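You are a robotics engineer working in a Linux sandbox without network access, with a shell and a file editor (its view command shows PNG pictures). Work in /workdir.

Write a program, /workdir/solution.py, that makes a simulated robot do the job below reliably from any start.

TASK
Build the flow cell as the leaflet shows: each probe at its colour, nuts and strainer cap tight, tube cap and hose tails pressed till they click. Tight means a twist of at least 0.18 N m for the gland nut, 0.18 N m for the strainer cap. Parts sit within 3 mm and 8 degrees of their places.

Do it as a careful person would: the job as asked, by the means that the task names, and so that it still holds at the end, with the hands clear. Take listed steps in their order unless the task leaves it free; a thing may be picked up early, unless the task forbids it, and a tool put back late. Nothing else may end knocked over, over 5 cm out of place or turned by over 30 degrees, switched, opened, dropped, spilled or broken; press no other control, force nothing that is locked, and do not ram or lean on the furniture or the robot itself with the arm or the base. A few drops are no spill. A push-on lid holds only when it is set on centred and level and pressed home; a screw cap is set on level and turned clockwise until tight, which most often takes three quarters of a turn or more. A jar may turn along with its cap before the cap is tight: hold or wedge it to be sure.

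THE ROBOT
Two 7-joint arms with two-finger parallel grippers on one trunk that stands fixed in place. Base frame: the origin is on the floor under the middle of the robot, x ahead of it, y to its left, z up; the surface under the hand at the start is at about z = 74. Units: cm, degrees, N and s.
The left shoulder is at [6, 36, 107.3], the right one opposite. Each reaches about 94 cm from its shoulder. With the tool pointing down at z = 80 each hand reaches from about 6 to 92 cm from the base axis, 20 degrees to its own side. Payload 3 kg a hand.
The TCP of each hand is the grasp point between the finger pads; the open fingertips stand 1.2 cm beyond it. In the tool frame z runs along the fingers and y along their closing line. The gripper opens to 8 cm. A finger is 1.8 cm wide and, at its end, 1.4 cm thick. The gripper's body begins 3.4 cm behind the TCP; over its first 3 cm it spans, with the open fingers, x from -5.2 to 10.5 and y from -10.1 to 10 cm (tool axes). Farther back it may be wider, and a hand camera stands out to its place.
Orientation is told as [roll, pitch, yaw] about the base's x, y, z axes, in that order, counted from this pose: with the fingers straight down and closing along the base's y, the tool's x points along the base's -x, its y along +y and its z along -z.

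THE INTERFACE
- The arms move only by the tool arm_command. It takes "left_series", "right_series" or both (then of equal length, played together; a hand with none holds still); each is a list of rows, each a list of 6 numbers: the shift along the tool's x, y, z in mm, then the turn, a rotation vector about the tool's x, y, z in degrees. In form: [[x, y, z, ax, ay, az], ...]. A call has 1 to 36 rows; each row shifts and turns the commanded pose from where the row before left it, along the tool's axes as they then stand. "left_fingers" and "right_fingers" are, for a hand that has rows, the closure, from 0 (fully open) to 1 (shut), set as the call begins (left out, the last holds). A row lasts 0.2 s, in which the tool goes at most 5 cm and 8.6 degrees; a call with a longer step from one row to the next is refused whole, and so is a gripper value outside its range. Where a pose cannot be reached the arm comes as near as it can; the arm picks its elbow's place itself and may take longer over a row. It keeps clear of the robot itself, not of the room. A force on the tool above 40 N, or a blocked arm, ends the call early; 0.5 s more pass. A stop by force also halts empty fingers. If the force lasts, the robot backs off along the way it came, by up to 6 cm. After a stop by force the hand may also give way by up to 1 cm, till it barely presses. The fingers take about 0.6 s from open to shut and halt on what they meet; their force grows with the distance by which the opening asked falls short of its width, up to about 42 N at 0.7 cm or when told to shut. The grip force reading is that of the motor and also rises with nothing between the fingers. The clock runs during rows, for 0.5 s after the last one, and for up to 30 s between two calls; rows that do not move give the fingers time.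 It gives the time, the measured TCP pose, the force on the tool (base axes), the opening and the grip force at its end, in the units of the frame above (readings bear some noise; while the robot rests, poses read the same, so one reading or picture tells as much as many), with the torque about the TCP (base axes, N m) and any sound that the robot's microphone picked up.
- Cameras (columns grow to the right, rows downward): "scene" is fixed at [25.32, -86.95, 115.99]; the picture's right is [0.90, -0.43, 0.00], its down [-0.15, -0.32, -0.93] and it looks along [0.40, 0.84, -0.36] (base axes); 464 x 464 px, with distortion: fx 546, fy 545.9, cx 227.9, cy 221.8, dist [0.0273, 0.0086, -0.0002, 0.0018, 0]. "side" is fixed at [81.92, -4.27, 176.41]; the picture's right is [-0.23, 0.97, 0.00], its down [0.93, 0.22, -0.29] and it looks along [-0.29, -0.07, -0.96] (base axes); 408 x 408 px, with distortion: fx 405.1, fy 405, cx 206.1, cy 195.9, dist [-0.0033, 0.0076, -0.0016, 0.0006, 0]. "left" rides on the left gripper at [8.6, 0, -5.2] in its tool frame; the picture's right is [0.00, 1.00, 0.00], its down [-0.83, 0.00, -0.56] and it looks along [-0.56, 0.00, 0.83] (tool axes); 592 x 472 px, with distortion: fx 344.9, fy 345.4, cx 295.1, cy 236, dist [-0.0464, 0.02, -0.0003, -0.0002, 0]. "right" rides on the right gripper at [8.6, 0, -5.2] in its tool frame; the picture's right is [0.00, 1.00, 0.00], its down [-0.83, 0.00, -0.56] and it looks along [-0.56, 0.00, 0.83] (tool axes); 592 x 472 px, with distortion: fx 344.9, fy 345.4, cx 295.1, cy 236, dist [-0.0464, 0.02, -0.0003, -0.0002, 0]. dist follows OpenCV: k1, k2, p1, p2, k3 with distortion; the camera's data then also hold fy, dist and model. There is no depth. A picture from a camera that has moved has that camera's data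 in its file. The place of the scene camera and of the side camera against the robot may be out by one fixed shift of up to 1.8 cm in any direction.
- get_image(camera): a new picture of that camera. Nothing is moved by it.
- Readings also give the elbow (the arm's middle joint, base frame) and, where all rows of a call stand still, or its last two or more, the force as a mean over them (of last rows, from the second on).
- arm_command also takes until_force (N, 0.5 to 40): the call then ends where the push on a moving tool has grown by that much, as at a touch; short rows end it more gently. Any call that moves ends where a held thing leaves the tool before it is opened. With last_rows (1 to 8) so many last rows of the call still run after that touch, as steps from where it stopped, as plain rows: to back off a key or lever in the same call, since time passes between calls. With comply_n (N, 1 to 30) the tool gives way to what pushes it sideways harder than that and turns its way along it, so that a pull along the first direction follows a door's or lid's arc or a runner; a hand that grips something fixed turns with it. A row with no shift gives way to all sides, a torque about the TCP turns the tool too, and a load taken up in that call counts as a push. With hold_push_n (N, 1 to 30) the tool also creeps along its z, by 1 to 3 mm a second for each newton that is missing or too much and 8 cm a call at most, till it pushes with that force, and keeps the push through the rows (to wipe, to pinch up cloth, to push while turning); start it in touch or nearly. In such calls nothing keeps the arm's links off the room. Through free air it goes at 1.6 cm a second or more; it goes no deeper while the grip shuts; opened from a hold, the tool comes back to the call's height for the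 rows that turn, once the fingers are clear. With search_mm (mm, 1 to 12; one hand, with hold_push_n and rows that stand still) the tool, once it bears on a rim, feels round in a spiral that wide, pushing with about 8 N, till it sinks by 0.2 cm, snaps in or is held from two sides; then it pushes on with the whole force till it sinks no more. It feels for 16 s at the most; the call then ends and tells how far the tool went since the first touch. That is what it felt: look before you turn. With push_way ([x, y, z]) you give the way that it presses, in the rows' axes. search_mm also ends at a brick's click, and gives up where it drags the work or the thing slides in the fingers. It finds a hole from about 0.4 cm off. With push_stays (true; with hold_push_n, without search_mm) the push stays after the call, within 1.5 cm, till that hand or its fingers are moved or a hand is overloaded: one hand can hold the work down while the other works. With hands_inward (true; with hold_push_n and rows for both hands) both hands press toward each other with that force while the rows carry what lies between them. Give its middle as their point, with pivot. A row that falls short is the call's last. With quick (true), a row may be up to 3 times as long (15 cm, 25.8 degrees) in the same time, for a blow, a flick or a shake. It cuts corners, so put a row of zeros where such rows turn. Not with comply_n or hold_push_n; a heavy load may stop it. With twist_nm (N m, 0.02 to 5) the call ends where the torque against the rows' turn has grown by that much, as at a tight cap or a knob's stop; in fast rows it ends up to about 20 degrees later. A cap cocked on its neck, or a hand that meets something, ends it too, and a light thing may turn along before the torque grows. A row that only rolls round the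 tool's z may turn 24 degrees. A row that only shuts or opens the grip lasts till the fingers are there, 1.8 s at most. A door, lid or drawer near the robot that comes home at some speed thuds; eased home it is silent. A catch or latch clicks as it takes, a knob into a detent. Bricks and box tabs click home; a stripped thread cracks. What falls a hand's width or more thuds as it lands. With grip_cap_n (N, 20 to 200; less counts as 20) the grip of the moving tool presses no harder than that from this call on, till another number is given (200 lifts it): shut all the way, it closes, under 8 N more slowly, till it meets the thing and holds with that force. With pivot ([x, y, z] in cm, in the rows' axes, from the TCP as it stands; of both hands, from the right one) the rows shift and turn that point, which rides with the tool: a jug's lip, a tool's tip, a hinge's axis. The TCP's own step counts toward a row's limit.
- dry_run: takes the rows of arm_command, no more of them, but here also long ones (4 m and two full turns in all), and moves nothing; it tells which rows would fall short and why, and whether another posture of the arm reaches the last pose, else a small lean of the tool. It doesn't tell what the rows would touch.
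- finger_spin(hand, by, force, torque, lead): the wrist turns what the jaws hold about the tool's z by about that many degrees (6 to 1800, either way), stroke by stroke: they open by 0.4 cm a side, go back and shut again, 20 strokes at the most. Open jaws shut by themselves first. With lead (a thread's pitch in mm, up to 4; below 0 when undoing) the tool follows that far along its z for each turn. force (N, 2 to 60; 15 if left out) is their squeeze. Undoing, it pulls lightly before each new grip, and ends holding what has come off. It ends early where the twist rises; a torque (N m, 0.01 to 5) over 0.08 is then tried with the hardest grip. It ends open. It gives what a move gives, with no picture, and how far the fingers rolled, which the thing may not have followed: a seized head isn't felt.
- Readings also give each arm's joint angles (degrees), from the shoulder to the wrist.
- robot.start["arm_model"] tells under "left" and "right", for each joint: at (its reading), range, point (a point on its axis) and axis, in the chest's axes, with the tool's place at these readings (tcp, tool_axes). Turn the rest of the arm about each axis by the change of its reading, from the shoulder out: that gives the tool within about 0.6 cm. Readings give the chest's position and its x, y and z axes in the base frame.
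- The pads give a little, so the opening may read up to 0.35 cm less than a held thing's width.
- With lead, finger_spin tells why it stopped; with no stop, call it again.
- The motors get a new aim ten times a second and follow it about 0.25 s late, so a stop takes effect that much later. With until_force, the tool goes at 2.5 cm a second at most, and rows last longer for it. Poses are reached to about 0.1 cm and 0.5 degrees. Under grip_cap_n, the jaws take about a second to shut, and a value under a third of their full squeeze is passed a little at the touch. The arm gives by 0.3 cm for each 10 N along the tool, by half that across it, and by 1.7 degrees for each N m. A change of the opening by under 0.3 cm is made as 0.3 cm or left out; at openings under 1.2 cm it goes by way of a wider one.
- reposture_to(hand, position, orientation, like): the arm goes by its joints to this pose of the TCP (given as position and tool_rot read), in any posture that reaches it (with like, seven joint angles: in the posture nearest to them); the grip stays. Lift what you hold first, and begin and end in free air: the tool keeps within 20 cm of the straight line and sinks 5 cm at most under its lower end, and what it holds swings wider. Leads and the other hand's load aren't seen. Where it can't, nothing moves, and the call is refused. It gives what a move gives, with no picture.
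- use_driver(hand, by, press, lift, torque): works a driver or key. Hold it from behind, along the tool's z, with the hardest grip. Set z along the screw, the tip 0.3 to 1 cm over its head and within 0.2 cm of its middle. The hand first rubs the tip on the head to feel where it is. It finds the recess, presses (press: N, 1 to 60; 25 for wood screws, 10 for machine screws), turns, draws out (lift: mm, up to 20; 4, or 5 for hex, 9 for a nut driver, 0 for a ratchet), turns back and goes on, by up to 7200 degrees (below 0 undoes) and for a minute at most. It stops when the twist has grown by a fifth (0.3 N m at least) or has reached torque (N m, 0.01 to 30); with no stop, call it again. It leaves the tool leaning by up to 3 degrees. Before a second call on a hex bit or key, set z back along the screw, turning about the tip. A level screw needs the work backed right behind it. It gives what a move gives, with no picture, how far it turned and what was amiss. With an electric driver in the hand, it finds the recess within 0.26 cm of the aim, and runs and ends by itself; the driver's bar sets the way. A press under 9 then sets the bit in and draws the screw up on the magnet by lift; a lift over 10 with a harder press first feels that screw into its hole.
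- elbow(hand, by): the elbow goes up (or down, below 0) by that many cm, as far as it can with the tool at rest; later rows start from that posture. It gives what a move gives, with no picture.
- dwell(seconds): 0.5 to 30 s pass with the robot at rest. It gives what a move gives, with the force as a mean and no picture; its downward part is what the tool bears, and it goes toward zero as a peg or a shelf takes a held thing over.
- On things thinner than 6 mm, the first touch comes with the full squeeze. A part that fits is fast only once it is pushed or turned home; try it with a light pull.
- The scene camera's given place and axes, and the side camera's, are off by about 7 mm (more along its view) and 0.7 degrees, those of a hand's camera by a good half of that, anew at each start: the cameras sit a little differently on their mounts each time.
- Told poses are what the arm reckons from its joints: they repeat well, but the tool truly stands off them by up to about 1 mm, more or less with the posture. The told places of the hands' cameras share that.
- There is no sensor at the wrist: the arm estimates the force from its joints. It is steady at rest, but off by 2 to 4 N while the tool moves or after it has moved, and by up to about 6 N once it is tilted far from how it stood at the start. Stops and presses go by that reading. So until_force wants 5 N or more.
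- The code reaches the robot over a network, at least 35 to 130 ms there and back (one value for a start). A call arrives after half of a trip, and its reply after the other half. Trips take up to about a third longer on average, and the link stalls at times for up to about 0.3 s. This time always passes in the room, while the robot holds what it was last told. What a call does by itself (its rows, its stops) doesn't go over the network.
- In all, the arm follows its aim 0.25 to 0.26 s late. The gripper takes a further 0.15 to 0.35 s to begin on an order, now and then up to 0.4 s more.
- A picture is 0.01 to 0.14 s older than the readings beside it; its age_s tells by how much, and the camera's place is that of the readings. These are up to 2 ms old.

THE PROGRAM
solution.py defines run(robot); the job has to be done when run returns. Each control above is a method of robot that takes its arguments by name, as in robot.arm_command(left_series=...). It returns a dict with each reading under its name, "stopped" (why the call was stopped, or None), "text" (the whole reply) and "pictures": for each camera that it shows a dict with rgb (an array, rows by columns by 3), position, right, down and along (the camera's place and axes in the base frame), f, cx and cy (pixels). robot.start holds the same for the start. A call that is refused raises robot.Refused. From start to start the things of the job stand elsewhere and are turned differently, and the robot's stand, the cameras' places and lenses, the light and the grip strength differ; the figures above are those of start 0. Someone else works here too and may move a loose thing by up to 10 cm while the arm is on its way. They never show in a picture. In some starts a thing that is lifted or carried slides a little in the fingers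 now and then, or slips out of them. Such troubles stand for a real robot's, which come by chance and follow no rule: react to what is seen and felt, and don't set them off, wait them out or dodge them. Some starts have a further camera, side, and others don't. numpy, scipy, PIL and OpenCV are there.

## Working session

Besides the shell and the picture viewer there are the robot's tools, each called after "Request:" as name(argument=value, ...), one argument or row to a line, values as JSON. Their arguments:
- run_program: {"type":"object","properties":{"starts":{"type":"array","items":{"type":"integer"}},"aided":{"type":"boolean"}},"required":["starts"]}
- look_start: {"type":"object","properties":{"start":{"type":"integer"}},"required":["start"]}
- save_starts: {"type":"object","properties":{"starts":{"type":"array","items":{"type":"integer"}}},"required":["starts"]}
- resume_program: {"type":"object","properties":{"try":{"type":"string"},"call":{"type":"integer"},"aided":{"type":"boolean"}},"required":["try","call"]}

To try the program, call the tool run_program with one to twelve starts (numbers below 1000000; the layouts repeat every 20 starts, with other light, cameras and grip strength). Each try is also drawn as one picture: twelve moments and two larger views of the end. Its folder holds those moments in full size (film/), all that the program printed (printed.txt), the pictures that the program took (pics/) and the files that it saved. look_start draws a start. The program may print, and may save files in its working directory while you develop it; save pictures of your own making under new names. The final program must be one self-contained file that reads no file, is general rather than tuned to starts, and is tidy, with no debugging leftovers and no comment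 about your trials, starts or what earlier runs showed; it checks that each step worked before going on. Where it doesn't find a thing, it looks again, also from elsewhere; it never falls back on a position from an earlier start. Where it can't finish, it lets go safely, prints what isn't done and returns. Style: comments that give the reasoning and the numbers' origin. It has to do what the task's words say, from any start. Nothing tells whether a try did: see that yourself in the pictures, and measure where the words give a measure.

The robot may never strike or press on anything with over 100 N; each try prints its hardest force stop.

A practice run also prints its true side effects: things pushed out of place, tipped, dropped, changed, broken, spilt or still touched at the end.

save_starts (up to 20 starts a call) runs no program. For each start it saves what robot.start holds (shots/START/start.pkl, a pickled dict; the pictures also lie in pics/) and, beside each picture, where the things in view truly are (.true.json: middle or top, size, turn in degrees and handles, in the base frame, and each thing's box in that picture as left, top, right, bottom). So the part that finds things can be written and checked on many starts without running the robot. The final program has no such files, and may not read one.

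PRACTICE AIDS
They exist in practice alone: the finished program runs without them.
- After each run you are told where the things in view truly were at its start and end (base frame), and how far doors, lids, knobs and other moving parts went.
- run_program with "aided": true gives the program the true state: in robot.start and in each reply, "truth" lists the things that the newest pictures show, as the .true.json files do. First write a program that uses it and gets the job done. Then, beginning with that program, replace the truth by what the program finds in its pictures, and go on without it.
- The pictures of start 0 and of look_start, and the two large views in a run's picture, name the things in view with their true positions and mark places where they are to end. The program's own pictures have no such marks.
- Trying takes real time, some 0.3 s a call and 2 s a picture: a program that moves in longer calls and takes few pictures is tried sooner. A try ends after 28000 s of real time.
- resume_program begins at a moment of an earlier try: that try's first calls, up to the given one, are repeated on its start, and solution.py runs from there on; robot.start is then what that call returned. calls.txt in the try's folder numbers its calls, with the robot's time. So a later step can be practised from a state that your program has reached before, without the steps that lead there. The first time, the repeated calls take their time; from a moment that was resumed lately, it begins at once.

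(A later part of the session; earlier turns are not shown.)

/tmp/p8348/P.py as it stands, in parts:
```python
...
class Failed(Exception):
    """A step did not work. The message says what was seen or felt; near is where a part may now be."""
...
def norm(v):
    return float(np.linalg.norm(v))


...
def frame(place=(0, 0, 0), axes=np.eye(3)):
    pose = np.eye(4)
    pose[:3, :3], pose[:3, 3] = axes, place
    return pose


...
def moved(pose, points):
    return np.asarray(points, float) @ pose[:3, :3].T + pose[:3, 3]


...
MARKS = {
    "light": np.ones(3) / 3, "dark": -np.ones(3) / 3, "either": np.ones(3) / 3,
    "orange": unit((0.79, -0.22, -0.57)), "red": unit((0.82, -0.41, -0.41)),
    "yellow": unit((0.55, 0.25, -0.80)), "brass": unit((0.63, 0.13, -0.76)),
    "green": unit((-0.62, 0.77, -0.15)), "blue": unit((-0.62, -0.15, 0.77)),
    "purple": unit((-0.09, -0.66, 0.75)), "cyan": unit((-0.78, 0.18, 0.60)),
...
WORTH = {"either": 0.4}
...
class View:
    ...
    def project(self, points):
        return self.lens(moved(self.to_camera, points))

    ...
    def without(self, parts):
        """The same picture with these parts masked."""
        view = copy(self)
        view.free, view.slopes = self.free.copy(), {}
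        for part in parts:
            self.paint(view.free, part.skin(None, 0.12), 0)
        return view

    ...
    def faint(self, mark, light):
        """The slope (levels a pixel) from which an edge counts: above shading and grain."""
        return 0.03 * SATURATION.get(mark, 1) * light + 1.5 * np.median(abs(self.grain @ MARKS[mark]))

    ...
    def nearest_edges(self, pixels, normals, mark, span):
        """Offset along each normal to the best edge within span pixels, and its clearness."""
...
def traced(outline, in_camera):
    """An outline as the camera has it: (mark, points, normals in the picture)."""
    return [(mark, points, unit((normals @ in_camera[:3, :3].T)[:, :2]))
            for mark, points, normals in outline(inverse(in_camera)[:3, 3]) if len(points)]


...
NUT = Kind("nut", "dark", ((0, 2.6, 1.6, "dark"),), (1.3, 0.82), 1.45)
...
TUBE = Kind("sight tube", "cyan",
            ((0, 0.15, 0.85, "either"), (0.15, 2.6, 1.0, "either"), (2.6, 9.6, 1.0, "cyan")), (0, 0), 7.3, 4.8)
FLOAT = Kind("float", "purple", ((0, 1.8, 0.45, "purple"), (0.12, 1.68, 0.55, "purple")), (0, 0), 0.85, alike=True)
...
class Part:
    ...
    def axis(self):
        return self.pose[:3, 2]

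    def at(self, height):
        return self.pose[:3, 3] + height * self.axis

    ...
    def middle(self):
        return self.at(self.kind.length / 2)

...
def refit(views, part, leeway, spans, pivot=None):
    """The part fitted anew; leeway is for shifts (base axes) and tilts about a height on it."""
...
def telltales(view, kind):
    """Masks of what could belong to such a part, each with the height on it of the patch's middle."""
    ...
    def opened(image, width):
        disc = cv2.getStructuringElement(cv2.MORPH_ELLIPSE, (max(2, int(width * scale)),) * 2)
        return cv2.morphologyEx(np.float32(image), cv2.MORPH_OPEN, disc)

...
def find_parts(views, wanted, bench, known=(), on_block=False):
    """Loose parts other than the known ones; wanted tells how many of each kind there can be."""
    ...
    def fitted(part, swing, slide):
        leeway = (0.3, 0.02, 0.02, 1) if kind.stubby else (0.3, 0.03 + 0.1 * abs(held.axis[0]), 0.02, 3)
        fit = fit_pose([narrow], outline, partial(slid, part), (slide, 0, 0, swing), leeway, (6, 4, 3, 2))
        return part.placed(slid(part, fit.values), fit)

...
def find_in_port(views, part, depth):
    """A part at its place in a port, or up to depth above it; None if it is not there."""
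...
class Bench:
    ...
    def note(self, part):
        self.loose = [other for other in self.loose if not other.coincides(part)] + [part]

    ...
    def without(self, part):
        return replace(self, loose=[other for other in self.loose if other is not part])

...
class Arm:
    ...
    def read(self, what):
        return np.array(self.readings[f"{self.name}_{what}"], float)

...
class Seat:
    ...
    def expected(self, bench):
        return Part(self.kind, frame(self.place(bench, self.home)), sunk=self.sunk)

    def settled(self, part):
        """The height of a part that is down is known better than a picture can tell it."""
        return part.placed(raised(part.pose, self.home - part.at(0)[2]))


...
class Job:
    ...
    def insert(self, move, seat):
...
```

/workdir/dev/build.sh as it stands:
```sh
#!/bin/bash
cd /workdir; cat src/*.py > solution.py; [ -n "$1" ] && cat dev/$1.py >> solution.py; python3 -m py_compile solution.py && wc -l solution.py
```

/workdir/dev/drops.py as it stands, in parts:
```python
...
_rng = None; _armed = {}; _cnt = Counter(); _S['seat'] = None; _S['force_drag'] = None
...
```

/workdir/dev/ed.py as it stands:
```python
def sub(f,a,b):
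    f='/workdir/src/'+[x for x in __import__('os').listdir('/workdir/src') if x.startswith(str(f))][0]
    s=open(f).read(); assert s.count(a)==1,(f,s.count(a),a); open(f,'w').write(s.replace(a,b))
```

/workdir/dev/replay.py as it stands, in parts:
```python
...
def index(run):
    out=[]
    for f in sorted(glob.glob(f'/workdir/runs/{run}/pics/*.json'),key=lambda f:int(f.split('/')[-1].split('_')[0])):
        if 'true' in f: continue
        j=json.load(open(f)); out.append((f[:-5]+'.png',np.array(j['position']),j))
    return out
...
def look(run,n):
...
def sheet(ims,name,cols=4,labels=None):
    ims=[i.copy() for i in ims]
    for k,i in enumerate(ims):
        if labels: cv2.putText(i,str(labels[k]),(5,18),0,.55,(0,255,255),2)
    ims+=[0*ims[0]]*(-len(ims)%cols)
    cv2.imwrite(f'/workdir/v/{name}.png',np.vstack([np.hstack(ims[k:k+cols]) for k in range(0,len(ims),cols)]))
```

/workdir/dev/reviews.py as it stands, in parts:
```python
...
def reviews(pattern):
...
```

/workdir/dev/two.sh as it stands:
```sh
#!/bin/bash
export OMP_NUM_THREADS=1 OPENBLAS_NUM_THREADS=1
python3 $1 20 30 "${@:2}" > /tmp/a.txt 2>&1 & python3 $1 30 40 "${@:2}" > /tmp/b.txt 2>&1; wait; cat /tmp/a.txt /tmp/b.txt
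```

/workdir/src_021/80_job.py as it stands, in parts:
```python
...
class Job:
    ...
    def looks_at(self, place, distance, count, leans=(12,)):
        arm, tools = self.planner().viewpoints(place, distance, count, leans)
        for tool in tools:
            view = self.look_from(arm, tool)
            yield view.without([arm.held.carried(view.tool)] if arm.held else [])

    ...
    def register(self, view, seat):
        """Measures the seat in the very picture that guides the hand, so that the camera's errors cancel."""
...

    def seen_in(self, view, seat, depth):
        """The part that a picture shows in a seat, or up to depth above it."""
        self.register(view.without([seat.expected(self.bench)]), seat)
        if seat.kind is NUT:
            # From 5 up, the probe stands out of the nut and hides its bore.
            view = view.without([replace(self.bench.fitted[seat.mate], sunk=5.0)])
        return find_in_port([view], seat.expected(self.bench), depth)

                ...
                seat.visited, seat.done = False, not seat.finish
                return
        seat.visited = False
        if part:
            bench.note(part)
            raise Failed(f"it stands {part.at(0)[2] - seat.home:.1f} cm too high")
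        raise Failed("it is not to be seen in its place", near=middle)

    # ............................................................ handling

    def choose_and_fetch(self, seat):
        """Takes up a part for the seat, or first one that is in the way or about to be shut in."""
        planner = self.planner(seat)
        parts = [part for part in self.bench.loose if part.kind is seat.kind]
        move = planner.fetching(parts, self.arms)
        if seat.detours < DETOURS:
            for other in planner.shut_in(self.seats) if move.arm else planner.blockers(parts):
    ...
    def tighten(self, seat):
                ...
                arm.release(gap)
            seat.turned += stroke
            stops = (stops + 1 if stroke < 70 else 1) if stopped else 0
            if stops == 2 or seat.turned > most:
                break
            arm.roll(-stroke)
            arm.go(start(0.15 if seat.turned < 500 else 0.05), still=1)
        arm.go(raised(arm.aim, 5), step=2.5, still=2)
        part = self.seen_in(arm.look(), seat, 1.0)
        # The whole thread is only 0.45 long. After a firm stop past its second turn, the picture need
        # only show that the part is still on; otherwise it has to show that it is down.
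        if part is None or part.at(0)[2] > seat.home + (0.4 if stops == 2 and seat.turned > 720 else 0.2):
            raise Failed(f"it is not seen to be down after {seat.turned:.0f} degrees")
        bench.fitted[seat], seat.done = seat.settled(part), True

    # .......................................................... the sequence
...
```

```bash
cd /workdir; cat > dev/t72.py <<'E'
from replay import *
ims=[]
for run,n,foot in (('021_start226',407,(73.05,-26.96,74.5)),('021_start226',423,(73.05,-26.96,74.5)),('021_start226',410,(73.05,-26.96,74.5))):
    v=look(run,n); p=refit([v],Part(TUBE,frame(foot)),(0.3,0.3,0.05,1,1),(6,4,3,2))
    for sg in (0.7,1.5):
      v.soft=cv2.GaussianBlur(v.rgb,(0,0),sg); v.grain=np.diff(v.soft[::7],axis=1).reshape(-1,3)
      for mark,points,normals in traced(p.outline,v.to_camera@p.pose):
        px=v.project(moved(p.pose,points))
        for span in (2,4):
            off,cl=v.nearest_edges(px,normals,mark,span)
            print(n,sg,mark,span,len(off),'clear',cl.mean().round(2),'zero',(cl==0).mean().round(2),'off',np.percentile(off[cl>.3],(16,50,84)).round(1),'faint',round(float(v.faint(mark,70)),2))
    c=v.project(p.middle[None])[0].astype(int); g=cv2.GaussianBlur(v.rgb@MARKS['cyan'].astype('f'),(0,0),1.5)
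    g=cv2.copyMakeBorder(g,110,110,110,110,cv2.BORDER_CONSTANT)[c[1]:c[1]+220,c[0]:c[0]+220]
    ims.append(cv2.cvtColor(cv2.resize(np.clip(g*12+60,0,255).astype('u1'),None,fx=1.8,fy=1.8),cv2.COLOR_GRAY2BGR))
sheet(ims,'tube',3)
E
python3 dev/t72.py
```

```text
407 0.7 either 2 47 clear 0.89 zero 0.04 off [-0.4  0.4  1.2] faint 3.29
407 0.7 either 4 47 clear 0.94 zero 0.0 off [-0.4  0.4  1.3] faint 3.29
407 0.7 cyan 2 106 clear 0.45 zero 0.08 off [-1.3  0.3  1.6] faint 0.74
407 0.7 cyan 4 106 clear 0.55 zero 0.0 off [-1.5  0.5  2.4] faint 0.74
407 1.5 either 2 47 clear 0.88 zero 0.02 off [-0.4  0.4  1.5] faint 2.6
407 1.5 either 4 47 clear 0.92 zero 0.0 off [-0.4  0.3  1.6] faint 2.6
407 1.5 cyan 2 106 clear 0.43 zero 0.21 off [-0.7  0.4  1.5] faint 0.43
407 1.5 cyan 4 106 clear 0.51 zero 0.04 off [-0.8  0.6  1.9] faint 0.43
423 0.7 either 2 45 clear 0.93 zero 0.0 off [0.  0.6 1. ] faint 3.35
423 0.7 either 4 45 clear 0.94 zero 0.0 off [0.2 0.7 1.1] faint 3.35
423 0.7 cyan 2 107 clear 0.43 zero 0.1 off [-1.5  0.4  1.1] faint 0.74
423 0.7 cyan 4 107 clear 0.53 zero 0.0 off [-1.8  0.6  2.7] faint 0.74
423 1.5 either 2 45 clear 0.86 zero 0.0 off [-0.   0.6  1.1] faint 2.65
423 1.5 either 4 45 clear 0.9 zero 0.0 off [0.1 0.7 1.5] faint 2.65
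423 1.5 cyan 2 107 clear 0.4 zero 0.24 off [-1.5  0.4  0.9] faint 0.43
423 1.5 cyan 4 107 clear 0.52 zero 0.02 off [-1.7  0.5  3. ] faint 0.43
410 0.7 either 2 49 clear 0.71 zero 0.12 off [-0.4 -0.   0.8] faint 3.31
410 0.7 either 4 49 clear 0.89 zero 0.0 off [-1.8  0.   2. ] faint 3.31
410 0.7 cyan 2 106 clear 0.65 zero 0.02 off [-0.8  0.5  1.3] faint 0.74
410 0.7 cyan 4 106 clear 0.69 zero 0.0 off [-0.9  0.5  1.5] faint 0.74
410 1.5 either 2 49 clear 0.69 zero 0.2 off [0.1 0.3 1.1] faint 2.64
410 1.5 either 4 49 clear 0.87 zero 0.0 off [-1.9  0.3  1.6] faint 2.64
410 1.5 cyan 2 106 clear 0.63 zero 0.15 off [-0.5  0.5  1.1] faint 0.43
410 1.5 cyan 4 106 clear 0.72 zero 0.01 off [-0.5  0.6  1.9] faint 0.43
```

View /workdir/v/tube.png

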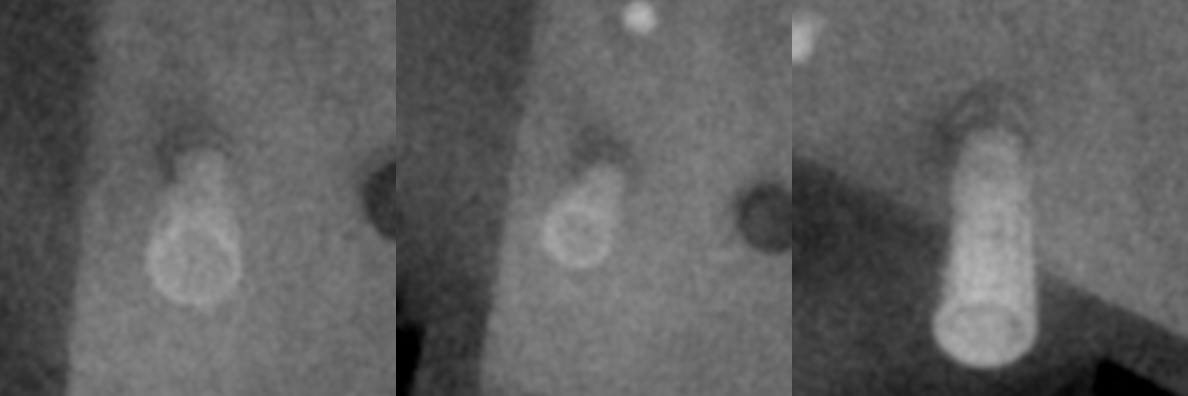

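```bash
cd /workdir; python3 - <<'E'
import sys
sys.path.insert(0,'dev')
from ed import sub
sub(20,'''WORTH = {"either": 0.4}
''','''WORTH = {"either": 0.4}
# The sight tube is hardly more tinged than the trays, so only this share of its edges is expected to show.
SHOWING = {"cyan": 0.75}
''')
sub(20,"        slopes, offsets, clears, worths = [], [], [], []\n","        slopes, offsets, clears, seen = [], [], [], 0.0\n")
sub(20,"""                clears.append(clear)
                worths.append(np.full(len(clear), WORTH.get(mark, 1.0)))
""","""                clears.append(WORTH.get(mark, 1.0) * clear)
                seen += WORTH.get(mark, 1.0) * SHOWING.get(mark, 1.0) * len(clear)
""")
sub(20,"""        slope, offset, worth = np.vstack(slopes), np.hstack(offsets), np.hstack(worths)
        clear = worth * np.hstack(clears)
""","""        slope, offset, clear = np.vstack(slopes), np.hstack(offsets), np.hstack(clears)
""")
sub(20,"** 2)), worth.sum())","** 2)), seen)")
E
cat dev/reviews.py; cat dev/t9.py
```

```text
from replay import *
import re
def reviews(pattern):
    for f in sorted(glob.glob(f'/workdir/runs/{pattern}/log.txt')):
        R=f.split('/')[3]; cur=None; last=None
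        for l in open(f):
            if '>> review' in l: cur=[]; place=l.split('review')[1].strip()
            elif cur is not None and (m:=re.match(r'\s*(\d+).* look ',l)): cur.append(int(m[1]))
            elif cur and ('=' in l or '>>' in l or '!!' in l):
                if len(cur)>1 and place!=last: yield R,cur
                cur=None; last=place
from prog import *
cal=load('dev/cal.pkl'); out={}
for s in range(int(sys.argv[1]),int(sys.argv[2])):
  B=bench_of(s); T=[t for t in start(s)['truth'] if t['name'] in NAMES]; line=f'{s}'; F=[]
  for h in SIDE:
    vs=[view(f'data/{s}/{h}_s{i}.pkl',cal[s,h][0]) for i in range(3)]; t0=time.time()
    F+=find_parts(vs,WANT[h],B); line+=f' {time.time()-t0:.0f}s'
  used=set(); worst=0
  for t in T:
    c=[p for p in F if p.kind is NAMES[t['name']] and norm(p.middle-t['centre'])<1]
    if not c: line+=f' MISS {t["name"]} {t["centre"]}'; continue
    p=c[0]; used.add(p); worst=max(worst,norm(p.middle-t['centre'])); tilt=angle_between(p.axis,Z)
    if abs(tilt-t['tilt'])>8 or norm(p.middle-t['centre'])>.35: line+=f' OFF {t["name"]} {tilt:.0f}/{t["tilt"]} {p.middle-t["centre"]}'
  for p in F:
    if p not in used: line+=f' +{p.kind.name} {state(p)} {p.middle.round(1)} {p.fit.share:.2f}'
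  print(line,f'worst {worst:.2f} n={len(F)} minshare {min((round(p.fit.share,2),p.kind.name) for p in F)}',flush=True); out[s]=[(p.kind.name,p.pose) for p in F]
#pickle.dump(out,open(f'dev/parts{sys.argv[1]}.pkl','wb'))
```

```bash
cd /workdir; cat > dev/t73.py <<'E'
from reviews import *
half=int(sys.argv[1])==30; ims=[]
for k,(R,ns) in enumerate(reviews('021_start226')):
    if k%2!=half: continue
    vs=[look(R,n) for n in ns]; B=vs[0].bench; t0=time.time()
    known=[p for p in B.loose if p.kind is not TUBE]
    f=find_parts(vs,{TUBE:2},B,known); t1=time.time()
    print(ns,f'{t1-t0:.0f}s',[(p.at(0).round(1),p.axis.round(1),round(p.fit.share,2),round(p.fit.evidence)) for p in f],flush=True)
    if k in (0,2):
        for v in vs:
            m=telltales(v,TUBE)[0][0]; im=np.clip(v.rgb[...,::-1]*1.5,0,255).astype('u1'); im[m>0,2]=255; ims.append(cv2.resize(im,None,fx=.7,fy=.7))
if ims: sheet(ims,'tube',3)
E
time dev/two.sh dev/t73.py
```

```text
[413, 415, 417] 6s [(array([ 73. , -27. ,  74.5]), array([0., 0., 1.]), 0.58, 54)]
[425, 427, 429] 2s []
[437, 439, 441] 5s []
[449, 451, 453] 0s []
[462, 464, 466] 24s []
[474, 476, 478] 1s []
[492, 494, 496] 22s []
[504, 506, 508] 2s []
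[517, 519, 521] 21s [(array([ 73.3, -26.8,  74.5]), array([-0., -0.,  1.]), 0.78, 38)]
[419, 421, 423] 9s [(array([ 73.1, -27. ,  74.5]), array([-0., -0.,  1.]), 0.51, 33)]
[431, 433, 435] 14s [(array([ 73.2, -26.9,  74.5]), array([-0., -0.,  1.]), 0.72, 32)]
[443, 445, 447] 0s [(array([ 83.5, -18.5,  75. ]), array([-0.8, -0.6,  0. ]), 0.75, 24)]
[456, 458, 460] 38s []
[468, 470, 472] 0s []
[486, 488, 490] 0s []
[498, 500, 502] 37s []
[510, 512, 514] 8s []
real	1m47.751s
user	3m11.079s
sys	0m0.270s
```

View /workdir/v/tube.png

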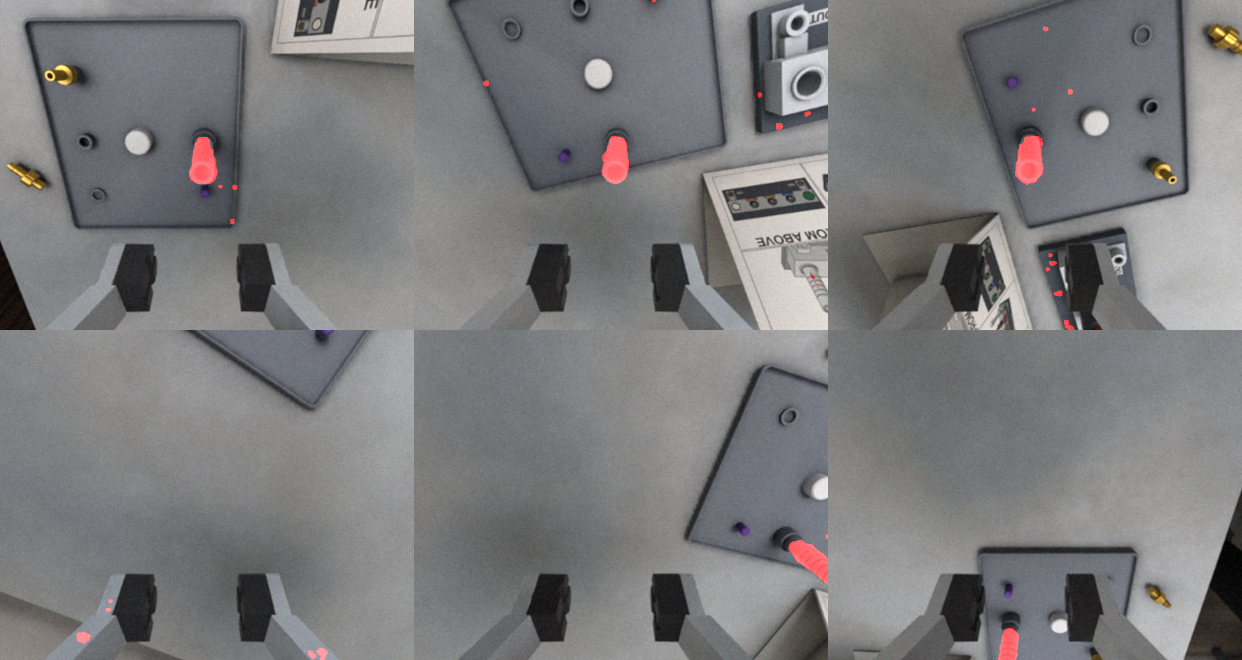

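```bash
cd /workdir; python3 - <<'E'
import sys
sys.path.insert(0,'dev')
from ed import sub
sub(40,"opened(mask, 0.6 if kind is TUBE else 0.2)","opened(mask, 0.9 if kind is TUBE else 0.2)")
E
dev/two.sh dev/t73.py; time dev/two.sh dev/t9.py | cut -c1-220
```

```text
[413, 415, 417] 1s [(array([ 73. , -27. ,  74.5]), array([0., 0., 1.]), 0.58, 53)]
[425, 427, 429] 2s []
[437, 439, 441] 1s []
[449, 451, 453] 0s []
[462, 464, 466] 2s []
[474, 476, 478] 0s []
[492, 494, 496] 3s []
[504, 506, 508] 0s []
[517, 519, 521] 1s [(array([ 73.3, -26.9,  74.5]), array([-0., -0.,  1.]), 0.78, 39)]
[419, 421, 423] 2s [(array([ 73.1, -27. ,  74.5]), array([-0., -0.,  1.]), 0.51, 32)]
[431, 433, 435] 2s [(array([ 73.2, -26.9,  74.5]), array([-0., -0.,  1.]), 0.72, 33)]
[443, 445, 447] 0s [(array([ 83.4, -18.6,  75. ]), array([-0.8, -0.6,  0. ]), 0.74, 23)]
[456, 458, 460] 3s []
[468, 470, 472] 0s []
[486, 488, 490] 0s []
[498, 500, 502] 5s []
[510, 512, 514] 6s []
20 13s 3s +hose tail L [ 59.3 -36.8  75.6] 0.80 worst 0.24 n=16 minshare (0.55, 'blue probe')
21 11s 6s +hose tail L [ 54.6 -25.6  75.6] 0.72 worst 0.19 n=16 minshare (0.64, 'blue probe')
22 12s 3s +hose tail L [ 52.8 -42.9  75.4] 0.74 worst 0.20 n=16 minshare (0.62, 'blue probe')
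23 13s 3s +hose tail L [ 65.8 -36.2  75.4] 0.75 worst 0.17 n=16 minshare (0.58, 'blue probe')
24 10s 3s +hose tail L [ 56.1 -40.4  75.3] 0.71 worst 0.20 n=16 minshare (0.6, 'blue probe')
25 10s 4s +hose tail L [ 53.4 -35.6  75.2] 0.61 worst 0.17 n=16 minshare (0.61, 'hose tail')
26 10s 4s +hose tail L [ 51.8 -31.3  74.9] 0.72 worst 0.24 n=16 minshare (0.63, 'yellow probe')
27 12s 6s +hose tail U [ 56.7 -23.2  76.8] 0.81 worst 0.29 n=16 minshare (0.61, 'blue probe')
28 12s 4s +hose tail L [ 55.7 -33.1  75.5] 0.76 worst 0.14 n=16 minshare (0.61, 'blue probe')
29 10s 7s +hose tail L [ 55.5 -24.2  75.5] 0.76 worst 0.23 n=16 minshare (0.63, 'red probe')
30 9s 4s +hose tail L [ 55.4 -18.1  75.5] 0.82 worst 0.21 n=16 minshare (0.62, 'red probe')
31 13s 5s +hose tail L [ 54.2 -38.8  75.4] 0.79 worst 0.21 n=16 minshare (0.59, 'screen')
32 13s 6s +hose tail L [ 55.5 -38.4  75.4] 0.75 worst 0.31 n=16 minshare (0.59, 'blue probe')
33 11s 3s +hose tail L [ 57.6 -14.6  75.6] 0.85 worst 0.33 n=16 minshare (0.58, 'red probe')
34 11s 5s +hose tail L [ 51.3 -37.7  75.5] 0.71 worst 0.24 n=16 minshare (0.57, 'blue probe')
35 9s 5s +hose tail L [ 52.8 -31.5  74.9] 0.73 worst 0.25 n=16 minshare (0.6, 'blue probe')
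36 13s 5s +hose tail L [ 53.3 -29.3  75.3] 0.67 worst 0.16 n=16 minshare (0.61, 'red probe')
37 13s 4s +hose tail L [ 50.4 -41.1  75.1] 0.72 worst 0.13 n=16 minshare (0.64, 'blue probe')
38 14s 4s +hose tail L [ 57.6 -38.1  75.6] 0.82 worst 0.21 n=16 minshare (0.59, 'blue probe')
39 11s 5s +hose tail L [ 54.4 -31.5  75.5] 0.70 worst 0.16 n=16 minshare (0.62, 'yellow probe')
real	2m44.936s
user	5m19.115s
sys	0m0.239s
```

```bash
cd /workdir; cat dev/slips.py | head -30; for r in 220 221 233; do echo == $r; grep -n ">>\|!!\|= find_parts <" runs/021_start$r/log.txt | grep -A9 "slipped" | cut -d: -f2- | cut -c1-190 | sed 's/  */ /g' | head -24; done; for r in runs/021_*; do echo $r $(grep -c snap $r/log.txt); done
```

```text
import glob,re,numpy as np
for f in sorted(glob.glob('/workdir/runs/01[2-9]*/log.txt')+glob.glob('/workdir/runs/02*/log.txt')):
    L=open(f).read().split('\n'); grip=None
    for i,l in enumerate(L):
        m=re.match(r"\s*(\d+)\s+([\d.]+)\s+([lr]) (\d+) (\{.*\})?\s*\[([^\]]*)\]",l)
        if m:
            pos=np.array(m[6].split(),float); t=float(m[2])
            if m[5] and 'grip_cap' in m[5]: grip=(t,pos)
            last=(int(m[1]),t,pos,int(m[4]),l)
        if '!!' in l and 'slipped out' in l and '## DROP' not in L[i-1]:
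            print(f.split('/')[3],last[0],l.split('!!')[1][:55].ljust(55),'dt %.1f'%(last[1]-grip[0]),'moved',(last[2]-grip[1]).round(1),'at',last[2].round(0),'rows',last[3])
== 220
 278 499.4 !! insert the nut slipped out of the left hand
 278 499.4 >> review [59.92 12.82 85.26]
 285 510.7 = find_parts <nut [61. 19.91 74.56] ax[-0.02 -0. 1. ] sh0.87>
 285 510.7 >> fetch [2.2 left [60.96 19.9 77.21] [-30. 0.] gap4.4] the nut at probe port 3
 294 524.3 >> insert [1.5 left [ 55.22 -16.84 83.36] [-60. 0.] gap4.4] the nut at probe port 3
 305 541.7 >> inspect the nut at probe port 3
 306 541.7 >> tighten the nut at probe port 3
 337 607.3 >> fetch [2.0 right [ 56.8 -46.6 79.7] [15. 0.] gap3.0] the screen at the strainer port
 348 623.2 >> insert [0.5 right [ 73.15 -15.5 80.89] [30. 1.] gap3.0] the screen at the strainer port
 355 635.8 >> inspect the screen at the strainer port
== 221
 191 314.0 !! insert the red probe slipped out of the left hand
 191 314.0 >> review [63.44 25.05 86.65]
 198 324.0 = find_parts <red probe [66.72 31.17 75.86] ax[ 0.19 -0.98 -0.06] sh0.76>
 198 324.0 >> fetch [9.3 left [67.28 28.21 76.04] [-79. 3.] gap2.4] the red probe at probe port 3
 210 343.5 >> hand_over left [8.0 right [ 61.01 -3.15 101.65] [ 90. -44.] gap2.9]
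 225 367.8 >> insert [0.7 right [66.04 9.3 83.46] [60. 2.] gap2.7] the red probe at probe port 3
 233 380.9 >> inspect the red probe at probe port 3
 234 380.9 >> fetch [2.9 left [62.45 32.71 77.51] [-30. 0.] gap4.4] the nut at probe port 1
 245 399.1 >> insert [1.5 left [63.8 -2.52 83.3 ] [-60. 1.] gap4.4] the nut at probe port 1
 254 414.3 >> inspect the nut at probe port 1
== 233
 122 214.6 !! insert the blue probe slipped out of the left hand
 122 214.6 >> review [60.53 20.75 86.54]
 129 225.8 = find_parts <blue probe [59.45 24.94 75.55] ax[-0.01 -1. -0.08] sh0.80>
 129 225.8 >> fetch [18.3 left [59.48 23.59 76.67] [-79. 17.] gap2.4] the blue probe at probe port 1
 141 247.4 >> hand_over left [9.8 right [ 61.02 -4. 103.66] [ 90. -49.] gap2.9]
 156 270.0 >> insert [2.2 right [70.05 19.9 83.69] [ 45. -25.] gap2.7] the blue probe at probe port 1
 166 285.9 >> inspect the blue probe at probe port 1
 167 285.9 >> fetch [1.7 left [73.14 36.07 81.56] [-15. 0.] gap2.7] the yellow probe at probe port 2
 179 304.4 >> insert [0.3 left [70.98 13.99 83.54] [-45. -0.] gap2.7] the yellow probe at probe port 2
 190 321.0 >> inspect the yellow probe at probe port 2
--
 199 332.0 !! fetch the red probe slipped out of the left hand
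 199 332.0 >> review [73.05 50.07 86.61]
 206 342.9 = find_parts <red probe [73.15 50.04 74.57] ax[-0.01 0.01 1. ] sh0.68>
 206 342.9 >> fetch [0.9 left [73.11 50.08 81.57] [-45. 0.] gap2.7] the red probe at probe port 3
 215 355.4 >> insert [0.3 left [71.77 8.07 83.37] [-45. 1.] gap2.7] the red probe at probe port 3
 228 373.4 >> inspect the red probe at probe port 3
 229 373.4 >> fetch [2.1 left [68.61 45.16 77.23] [-15. 0.] gap4.4] the nut at probe port 1
 238 384.3 >> insert [1.2 left [70.24 20.04 82.3 ] [-30. 1.] gap4.4] the nut at probe port 1
 246 398.0 >> inspect the nut at probe port 1
 247 398.0 >> tighten the nut at probe port 1
runs/021_start220 3
runs/021_start221 3
runs/021_start223 3
runs/021_start224 3
runs/021_start226 3
runs/021_start232 3
runs/021_start233 3
runs/021_start239 3
```

View /workdir/runs/021_start233/film.png

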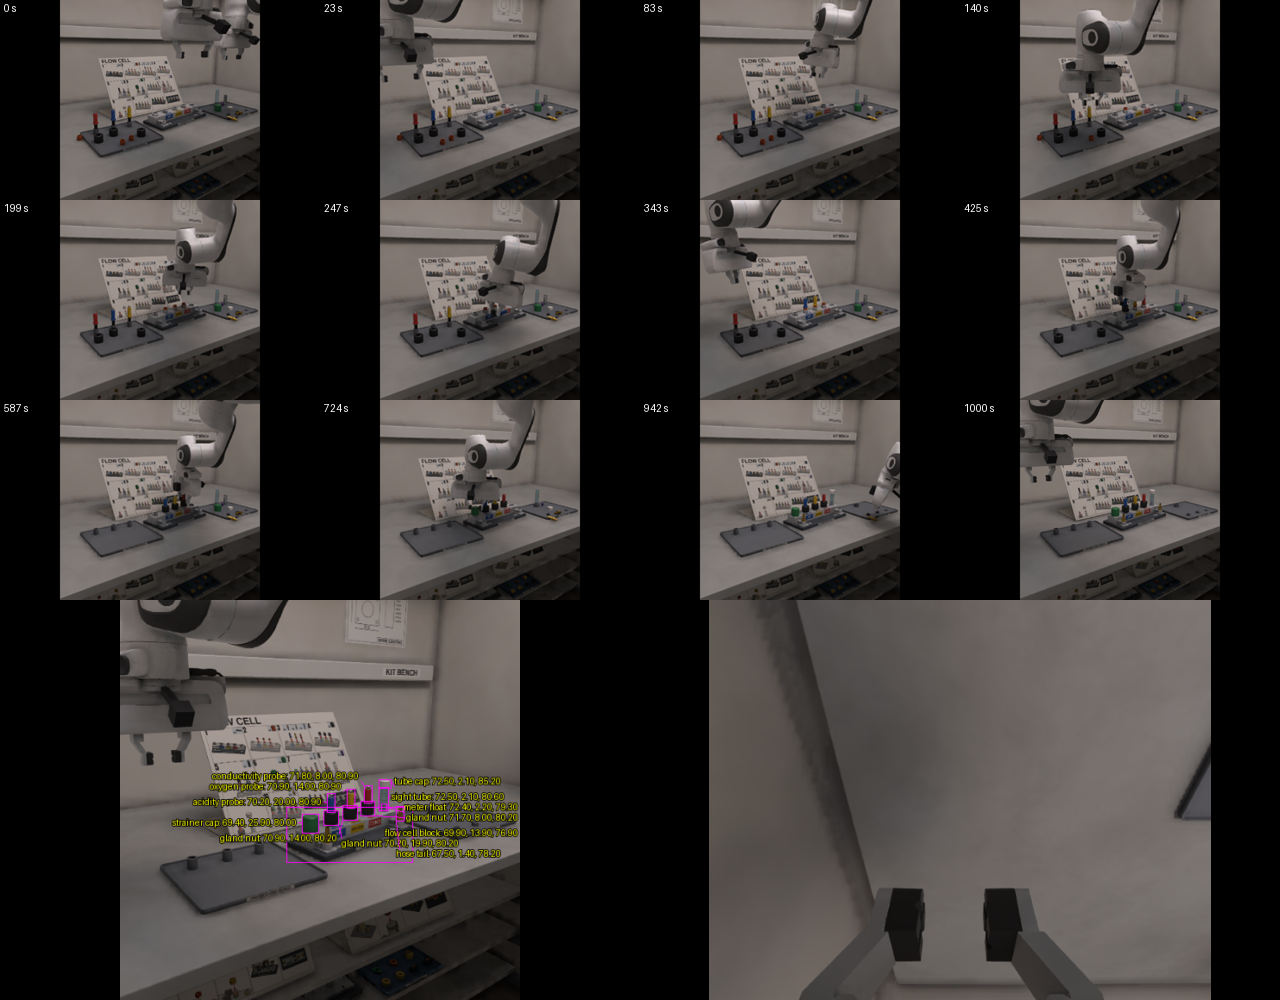

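```bash
cd /workdir; python3 - <<'E'
import sys
sys.path.insert(0,'dev')
from ed import sub
s=open('src/80_job.py').read()
a=s.index("    def seen_in(self"); b=s.index("    # ............................................................ handling")
new='''    def seen_in(self, seat, limit):
        """The part in a seat or just over it, if any; it looks from up to three sides for a foot below the limit."""
        bench, part = self.bench, None
        middle = seat.expected(bench).middle
        if seat.kind is FLOAT:
            # It shows only from straight above, through the tube's mouth.
            views, depth = self.looks_at(middle, 19, 2, (28.5,)), 0
        else:
            views, depth = self.looks_at(middle, 19, 2), seat.entry - seat.home
            if norm((self.arm.aim[:3, 3] - middle)[:2]) < 3:
                views = chain([self.arm.look()], views)
        for view in views:
            self.register(view.without([seat.expected(bench)]), seat)
            if seat.kind is NUT:
                # From 5 up, the probe stands out of the nut and hides its bore.
                view = view.without([replace(bench.fitted[seat.mate], sunk=5.0)])
            part = find_in_port([view], seat.expected(bench), depth) or part
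            if part and part.at(0)[2] < limit:
                break
        return part

    def inspect(self, seat):
        """Looks whether the part that was let go at a seat is in it."""
        # The task allows 0.3. A thread or a catch takes a part in from higher; the float has only to be in the tube.
        limit = seat.entry if seat.kind is FLOAT else seat.let_go + 0.4 if seat.finish else seat.home + 0.3
        part = self.seen_in(seat, limit)
        seat.visited = False
        if part is None:
            raise Failed("it is not to be seen in its place", near=seat.expected(self.bench).middle)
        if part.at(0)[2] >= limit:
            self.bench.note(part)
            raise Failed(f"it stands {part.at(0)[2] - seat.home:.1f} cm too high")
        self.bench.fitted[seat], seat.done = part if seat.finish else seat.settled(part), not seat.finish

'''
open('src/80_job.py','w').write(s[:a]+new+s[b:])
sub(80,'''        part = self.seen_in(arm.look(), seat, 1.0)
        # The whole thread is only 0.45 long. After a firm stop past its second turn, the picture need
        # only show that the part is still on; otherwise it has to show that it is down.
        if part is None or part.at(0)[2] > seat.home + (0.4 if stops == 2 and seat.turned > 720 else 0.2):
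''','''        # The whole thread is only 0.45 long. After a firm stop past its second turn, the picture need
        # only show that the part is still on; otherwise it has to show that it is down.
        limit = seat.home + (0.4 if stops == 2 and seat.turned > 720 else 0.2)
        part = self.seen_in(seat, limit)
        if part is None or part.at(0)[2] >= limit:
''')
E
cat src/30_bench.py; cat dev/drops.py
```

```text
# ------------------------------------------------- block, trays and leaflet

# The block's frame: x runs toward the OUT end, z is the base frame's.
PLATE = np.array([14.48, 5.98, 75.48])
BAR = (-14.1, -1.4, PLATE[2]), (14.1, 3.4, 78.5)
# Middle of each opening's rim, its bore's radius and its outer radius.
PORTS = {
    "strainer": ((-12, 1, 79.6), 0.95, 1.35), "sight": ((12, 1, 78.78), 1.05, 1.35),
    0: ((-6, 1, 79.8), 0.89, 1.25), 1: ((0, 1, 79.8), 0.89, 1.25), 2: ((6, 1, 79.8), 0.89, 1.25),
    "in": ((-12, -4, 77.2), 0.53, 0.98), "out": ((12, -4, 77.2), 0.53, 0.98),
}
BLOCK_LEVELS = (PLATE[2], 77.2, 78.5, 79.8)     # on which a fallen part may come to lie
LABELS = [np.array([x, -0.855, 78.5]) for x in (-6, 0, 6)]


@lru_cache(None)
def block_edges(step):
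    """Edges of the block, and for each the way in which its face falls off, if any."""
    bar = joined(rectangle(np.array([0, 1, 78.5]), 14.1, 2.4, 1, step))
    plate = joined(rectangle(PLATE[2] * Z, *PLATE[:2], -1, step))
    marks = [side for label in LABELS for side in rectangle(label, 1.795, 0.445, -1, step)]
    for x in (-8.8, 8.8):
        marks += rectangle(np.array([x, -4, PLATE[2]]), 1.205, 0.555, 1, step)
    marks = joined(marks + [ring(centre, bore, -1, step / 2) for centre, bore, _ in PORTS.values()])
    return (*joined([bar, plate, marks]), np.vstack([-bar[2], plate[2], 0 * marks[2]]))


def block_outline(eye, step=0.5):
    points, tangents, brighter, falls = block_edges(step)
    # An edge above a wall that faces the eye has too little contrast.
    keep = ((eye - points) * falls).sum(1) <= 0
    keep &= box_entry(eye, points, *BAR) > 0.995
    for (x, y, top), _, outer in PORTS.values():
        keep &= drum_entry(eye - (x, y, 0), points - (x, y, 0), TABLE, top, outer) > 0.995
    return [("light", points[keep], edge_normals(eye, points, tangents, brighter)[keep])]


def find_block(views):
    """(x, y, yaw) of the block, anywhere on the bench between the trays."""
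    return search_bench(views, lambda eye: block_outline(eye, 1.5), (46, 78), (-26, 26), (-180, 177))


def label_colours(views, block):
    """The colour of the label at each of the three probe ports."""
    names = ("blue", "yellow", "red")
    votes = np.zeros((3, 3))
    for view in views:
        for port, label in enumerate(LABELS):
            colour = view.colour(moved(block, label + grid(spaced(-1.6, 1.6, 0.2), (-0.3, 0.3), [0])))
            if colour is not None:
                votes[port] += [MARKS[name] @ colour / colour.mean() for name in names]
    order = max(permutations(range(3)), key=lambda order: votes[range(3), order].sum())
    return [names[k] for k in order]


def pad_outline(eye, gap):
    """The borders of the black finger pads, in the tool frame."""
    pieces = []
    for side in (1, -1):
        inner, face, heel = (side * (gap / 2 + y) for y in (0.2, 0.94, 0.8))
        pieces += [straight((0.92, face, -0.55), (0.92, face, 0.87), side * Y, 0.1),
                   straight((0.92, inner, 0.92), (0.92, face, 0.92), Z, 0.1),
                   straight((-0.65, heel, -0.65), (0.82, heel, -0.65), side * Y, 0.1),
                   straight((-0.75, inner, -0.65), (-0.75, heel, -0.65), -X, 0.1)]
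    points, tangents, brighter = joined(pieces)
    return [("light", points, edge_normals(eye, points, tangents, brighter))]


def calibrate(views, block):
    """The camera's true mount, and the fit of the block (x, y, yaw, z) that goes with it.

    Seen from several sides the block fixes the mount's tilt and its place across the tool;
    the finger pads tie the camera to the very fingers that will hold the parts. The mount
    is off by millimetres, which is up to 25 pixels at the pads: hence the wide first rounds.
    """
    def mount(v):
        return TOLD_MOUNT @ frame(v[4:7], turn(v[7:10]))

    blocks = [(view, block_outline, lambda v, t=view.tool: inverse(t @ mount(v)) @ flat(*v[:4]), True)
              for view in views]
    pads = [(view, lambda eye, gap=view.gap: pad_outline(eye, gap), lambda v: inverse(mount(v)), False)
            for view in views]
    leeway = [2, 2, 3, 0.1, 0.5, 0.5, 0.5, 0.7, 0.7, 0.7]
    fit = fit_edges(blocks, [*block, 0, 0, 0, 0, 0, 0, 0], leeway, (14, 12, 10, 8, 6, 4, 3))
    fit = fit_edges(blocks + pads, fit.values, leeway, (12, 9, 6, 4, 3, 2, 2))
    return mount(fit.values), fit


def spot_block(cameras):
    """The block's rough place, from a list of pictures for each camera that is not calibrated yet.

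    Such cameras may disagree by over 1 cm. So each picture proposes a place by itself,
    and the one is taken that suits them all best once their mounts are set free.
    """
    guesses = [find_block([view]).values for views in cameras for view in views]
    fits = max(([calibrate(views, guess)[1] for views in cameras] for guess in guesses),
               key=lambda fits: sum(fit.evidence for fit in fits))
    return max(fits, key=lambda fit: fit.evidence).values[:3]


# A tray's frame lies in its middle; holders are (x, y, top, bore, outer radius).
TRAY = np.array([10.25, 11.75, 75.1])     # inside its rim, which is 0.25 wide
TRAY_FLOOR = 74.5
HOLDERS = {
    "left": [(6.6, y, 76.4, 0.7, 1.0) for y in (-7, 0, 7)],
    "right": [(6.6, 0, 76.0, 1.08, 1.35), (-6.6, 7, 75.5, 0.55, 0.85),
              (-6.6, 0, 75.5, 0.55, 0.85), (-6.6, -7, 74.9, 0.63, 0.9)],
}


def tray_outline(eye, side):
    """The inner edge of the rim, whose top is lighter than the tray's inside; no shadow shifts it."""
    rings = [ring((x, y, top), bore, -1) for x, y, top, bore, _ in HOLDERS[side] if x < 0]
    points, tangents, brighter = joined(rectangle(TRAY[2] * Z, *TRAY[:2], -1, 1.0) + rings)
    return [("light", points, edge_normals(eye, points, tangents, brighter))]


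def find_tray(views, side):
    return search_bench(views, lambda eye: tray_outline(eye, side), (48, 76),
                        sorted(SIDE[side] * np.array([10, 55])), (-30, 30))


# The leaflet leans back; its frame lies in the middle of its lower edge, x away from the robot.
LEAFLET_HALF = 21.0
LEAFLET_UP = 29.7 * np.array([np.cos(np.radians(60)), 0, np.sin(np.radians(60))])
LEAFLET = np.array([(0, k * LEAFLET_HALF, TABLE + 0.55) + up * LEAFLET_UP for k in (1, -1) for up in (0, 1)])


def leaflet_outline(eye):
    left, left_top, right, right_top = LEAFLET
    points, tangents, brighter = joined([
        straight(left, right, LEAFLET_UP, 1.0), straight(left, left_top, -Y, 1.0),
        straight(right, right_top, Y, 1.0)])
    return [("light", points, edge_normals(eye, points, tangents, brighter))]


def find_leaflet(views):
    return search_bench(views, leaflet_outline, (70, 94), (-26, 26), (-24, 24))


# ---- dev only: injected drops, armed at each grip
_rng = None; _armed = {}; _cnt = Counter(); _S['seat'] = None; _S['force_drag'] = None
for _n in 'drag check_mate'.split(): _wrap(Job, _n, True)
_grip = Arm.grip
def _grip2(s, held):
    _grip(s, held); seat = _S['seat']; _armed.pop(s.name, None)
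    if _rng.random() < (0.75, 0.3, 0.1, 0)[min(3, _cnt[seat])]:
        _armed[s.name] = (str(_rng.choice(['lift', 'transit', 'descent'], p=[.42, .48, .10])), _rng.uniform(.25, 1))
Arm.grip = _grip2
_send = Arm.send
def _send2(s, rows, gap=None, **o):
    job = _S['job']
    if s.held and s.name in _armed and 'until_force' not in o and gap is None and not all(a.held for a in job.arms):
        phase, u = _armed[s.name]; d = s.aim[:3, 3] - s.pose[:3, 3]
        now = 'transit' if norm(d[:2]) > 6 else 'lift' if d[2] > 4 and norm(d[:2]) < 2 else 'descent' if d[2] < -3 and norm(d[:2]) < 2 else None
        if now == phase:
            del _armed[s.name]; _cnt[_S['seat']] += 1
            moving = [r for r in rows if any(r)]; k = max(0, int(u * len(moving)) - 2); held, s.held = s.held, None
            if k: _send(s, moving[:k])
            _send(s, moving[k:k + 2], gap=s.gap + 1.0); _send(s, [[0] * 6] * 2, gap=0)
            s.aim = s.pose; _log('## DROP', held.kind.name, phase, round(u, 2), s.aim[:3, 3]); print('## DROP', held.kind.name, phase, s.aim[:3, 3].round(1), 't', round(_S['t']))
            _S['force_drag'] = _rng.choice(['behind', 'top', None], p=[.05, .07, .88])
            s.held = held; raise s.slip()
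    return _send(s, rows, gap, **o)
Arm.send = _send2
_caf = Job.choose_and_fetch
def _caf2(s, seat):
    mode, _S['force_drag'] = _S['force_drag'], None
    parts = [p for p in s.bench.loose if p.kind is seat.kind and (p.lying or p.kind.stubby) and p.middle[2] < 77.5]
    if mode and parts:
        pl = s.planner(seat); t = pl.touching
        if mode == 'top': pl.touching = lambda point, *a: t(point, *a) if norm((point - parts[-1].middle)[:2]) < 1 else Move()
        move = pl.dragging(parts[-1])
        if move.arm:
            print('## FORCED DRAG', mode, parts[-1].kind.name, parts[-1].middle.round(1), '->', move.part.middle.round(1)); _log('## FORCED DRAG', mode, _d(parts[-1]), _d(move.part))
            return s.drag(move)
    return _caf(s, seat)
Job.choose_and_fetch = _caf2
def _tighten(s, seat): seat.done = True
Job.tighten = _tighten
_run3 = run
def run(robot):
    global _rng
    _rng = np.random.default_rng(int(abs(np.array(robot.start['pictures']['scene']['rgb'], float).sum())))
    _run3(robot)
_gone = set()
_cm = Job.check_mate
def _cm2(s, view, seat):
    if seat.mate not in _gone: _cm(s, view, seat)
Job.check_mate = _cm2
def _adv3(s, seat):
    if _S['t'] > 2300: raise Lost('dev time limit')
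    if _S['seat'] is not seat: _log('## SEAT', seat); _S['t0'] = _S['t']; _S['seat'] = seat; print('## SEAT', seat, 't', round(_S['t']))
    try:
        if _S['t'] - _S['t0'] > 260 + 90 * _cnt[seat]: raise Lost('seat time limit')
        return _adv(s, seat)
    except Lost as e:
        print('## GIVEN UP', seat, e); _log('## GIVEN UP', seat, e); _gone.add(seat); s.doubts.clear()
        for a in s.arms:
            if a.held: s.attempt('x', s.put_down, a)
        s.bench.fitted[seat] = seat.expected(s.bench); seat.done = True
        for q in s.seats:
            if q.mate is seat and seat.kind is TUBE: q.done = True; s.bench.fitted[q] = q.expected(s.bench)
Job.advance = _adv3
```

```bash
cd /workdir; export OMP_NUM_THREADS=1 OPENBLAS_NUM_THREADS=1; (python3 dev/mock.py 21 23 0.1 5 & python3 dev/mock.py 30 32 0.1 5; wait) | cut -c1-250
python3 - <<'E'
s=open('/workdir/dev/drops.py').read()
s=s.replace("now = 'transit' if norm(d[:2]) > 6 else","now = 'transit' if norm(d[:2]) > 6 and _rng.random() < .55 else")
s=s.replace("p=[.42, .48, .10]","p=[.25, .67, .08]").replace("p=[.05, .07, .88]","p=[.12, .12, .76]")
s=s.replace("(0.75, 0.3, 0.1, 0)","(0.9, 0.25, 0.1, 0)")
open('/workdir/dev/drops.py','w').write(s)
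E
cat dev/hook.py dev/drops.py > dev/hookdrops.py; cp -r src src_022; dev/build.sh hookdrops
```

```text
10 OK sim 733s cpu 20s pics 113 msgs 1 {'slip:yellow probe': 1, 'moved:nut': 1, 'slide': 1} The flow cell is built.
1 OK sim 765s cpu 27s pics 119 msgs 2 {'slide': 1} The flow cell is built.
2 OK sim 707s cpu 15s pics 108 msgs 0 {'slide': 2} The flow cell is built.
11 OK sim 906s cpu 24s pics 149 msgs 3 {'slide': 1} The flow cell is built.
2569 solution.py
```

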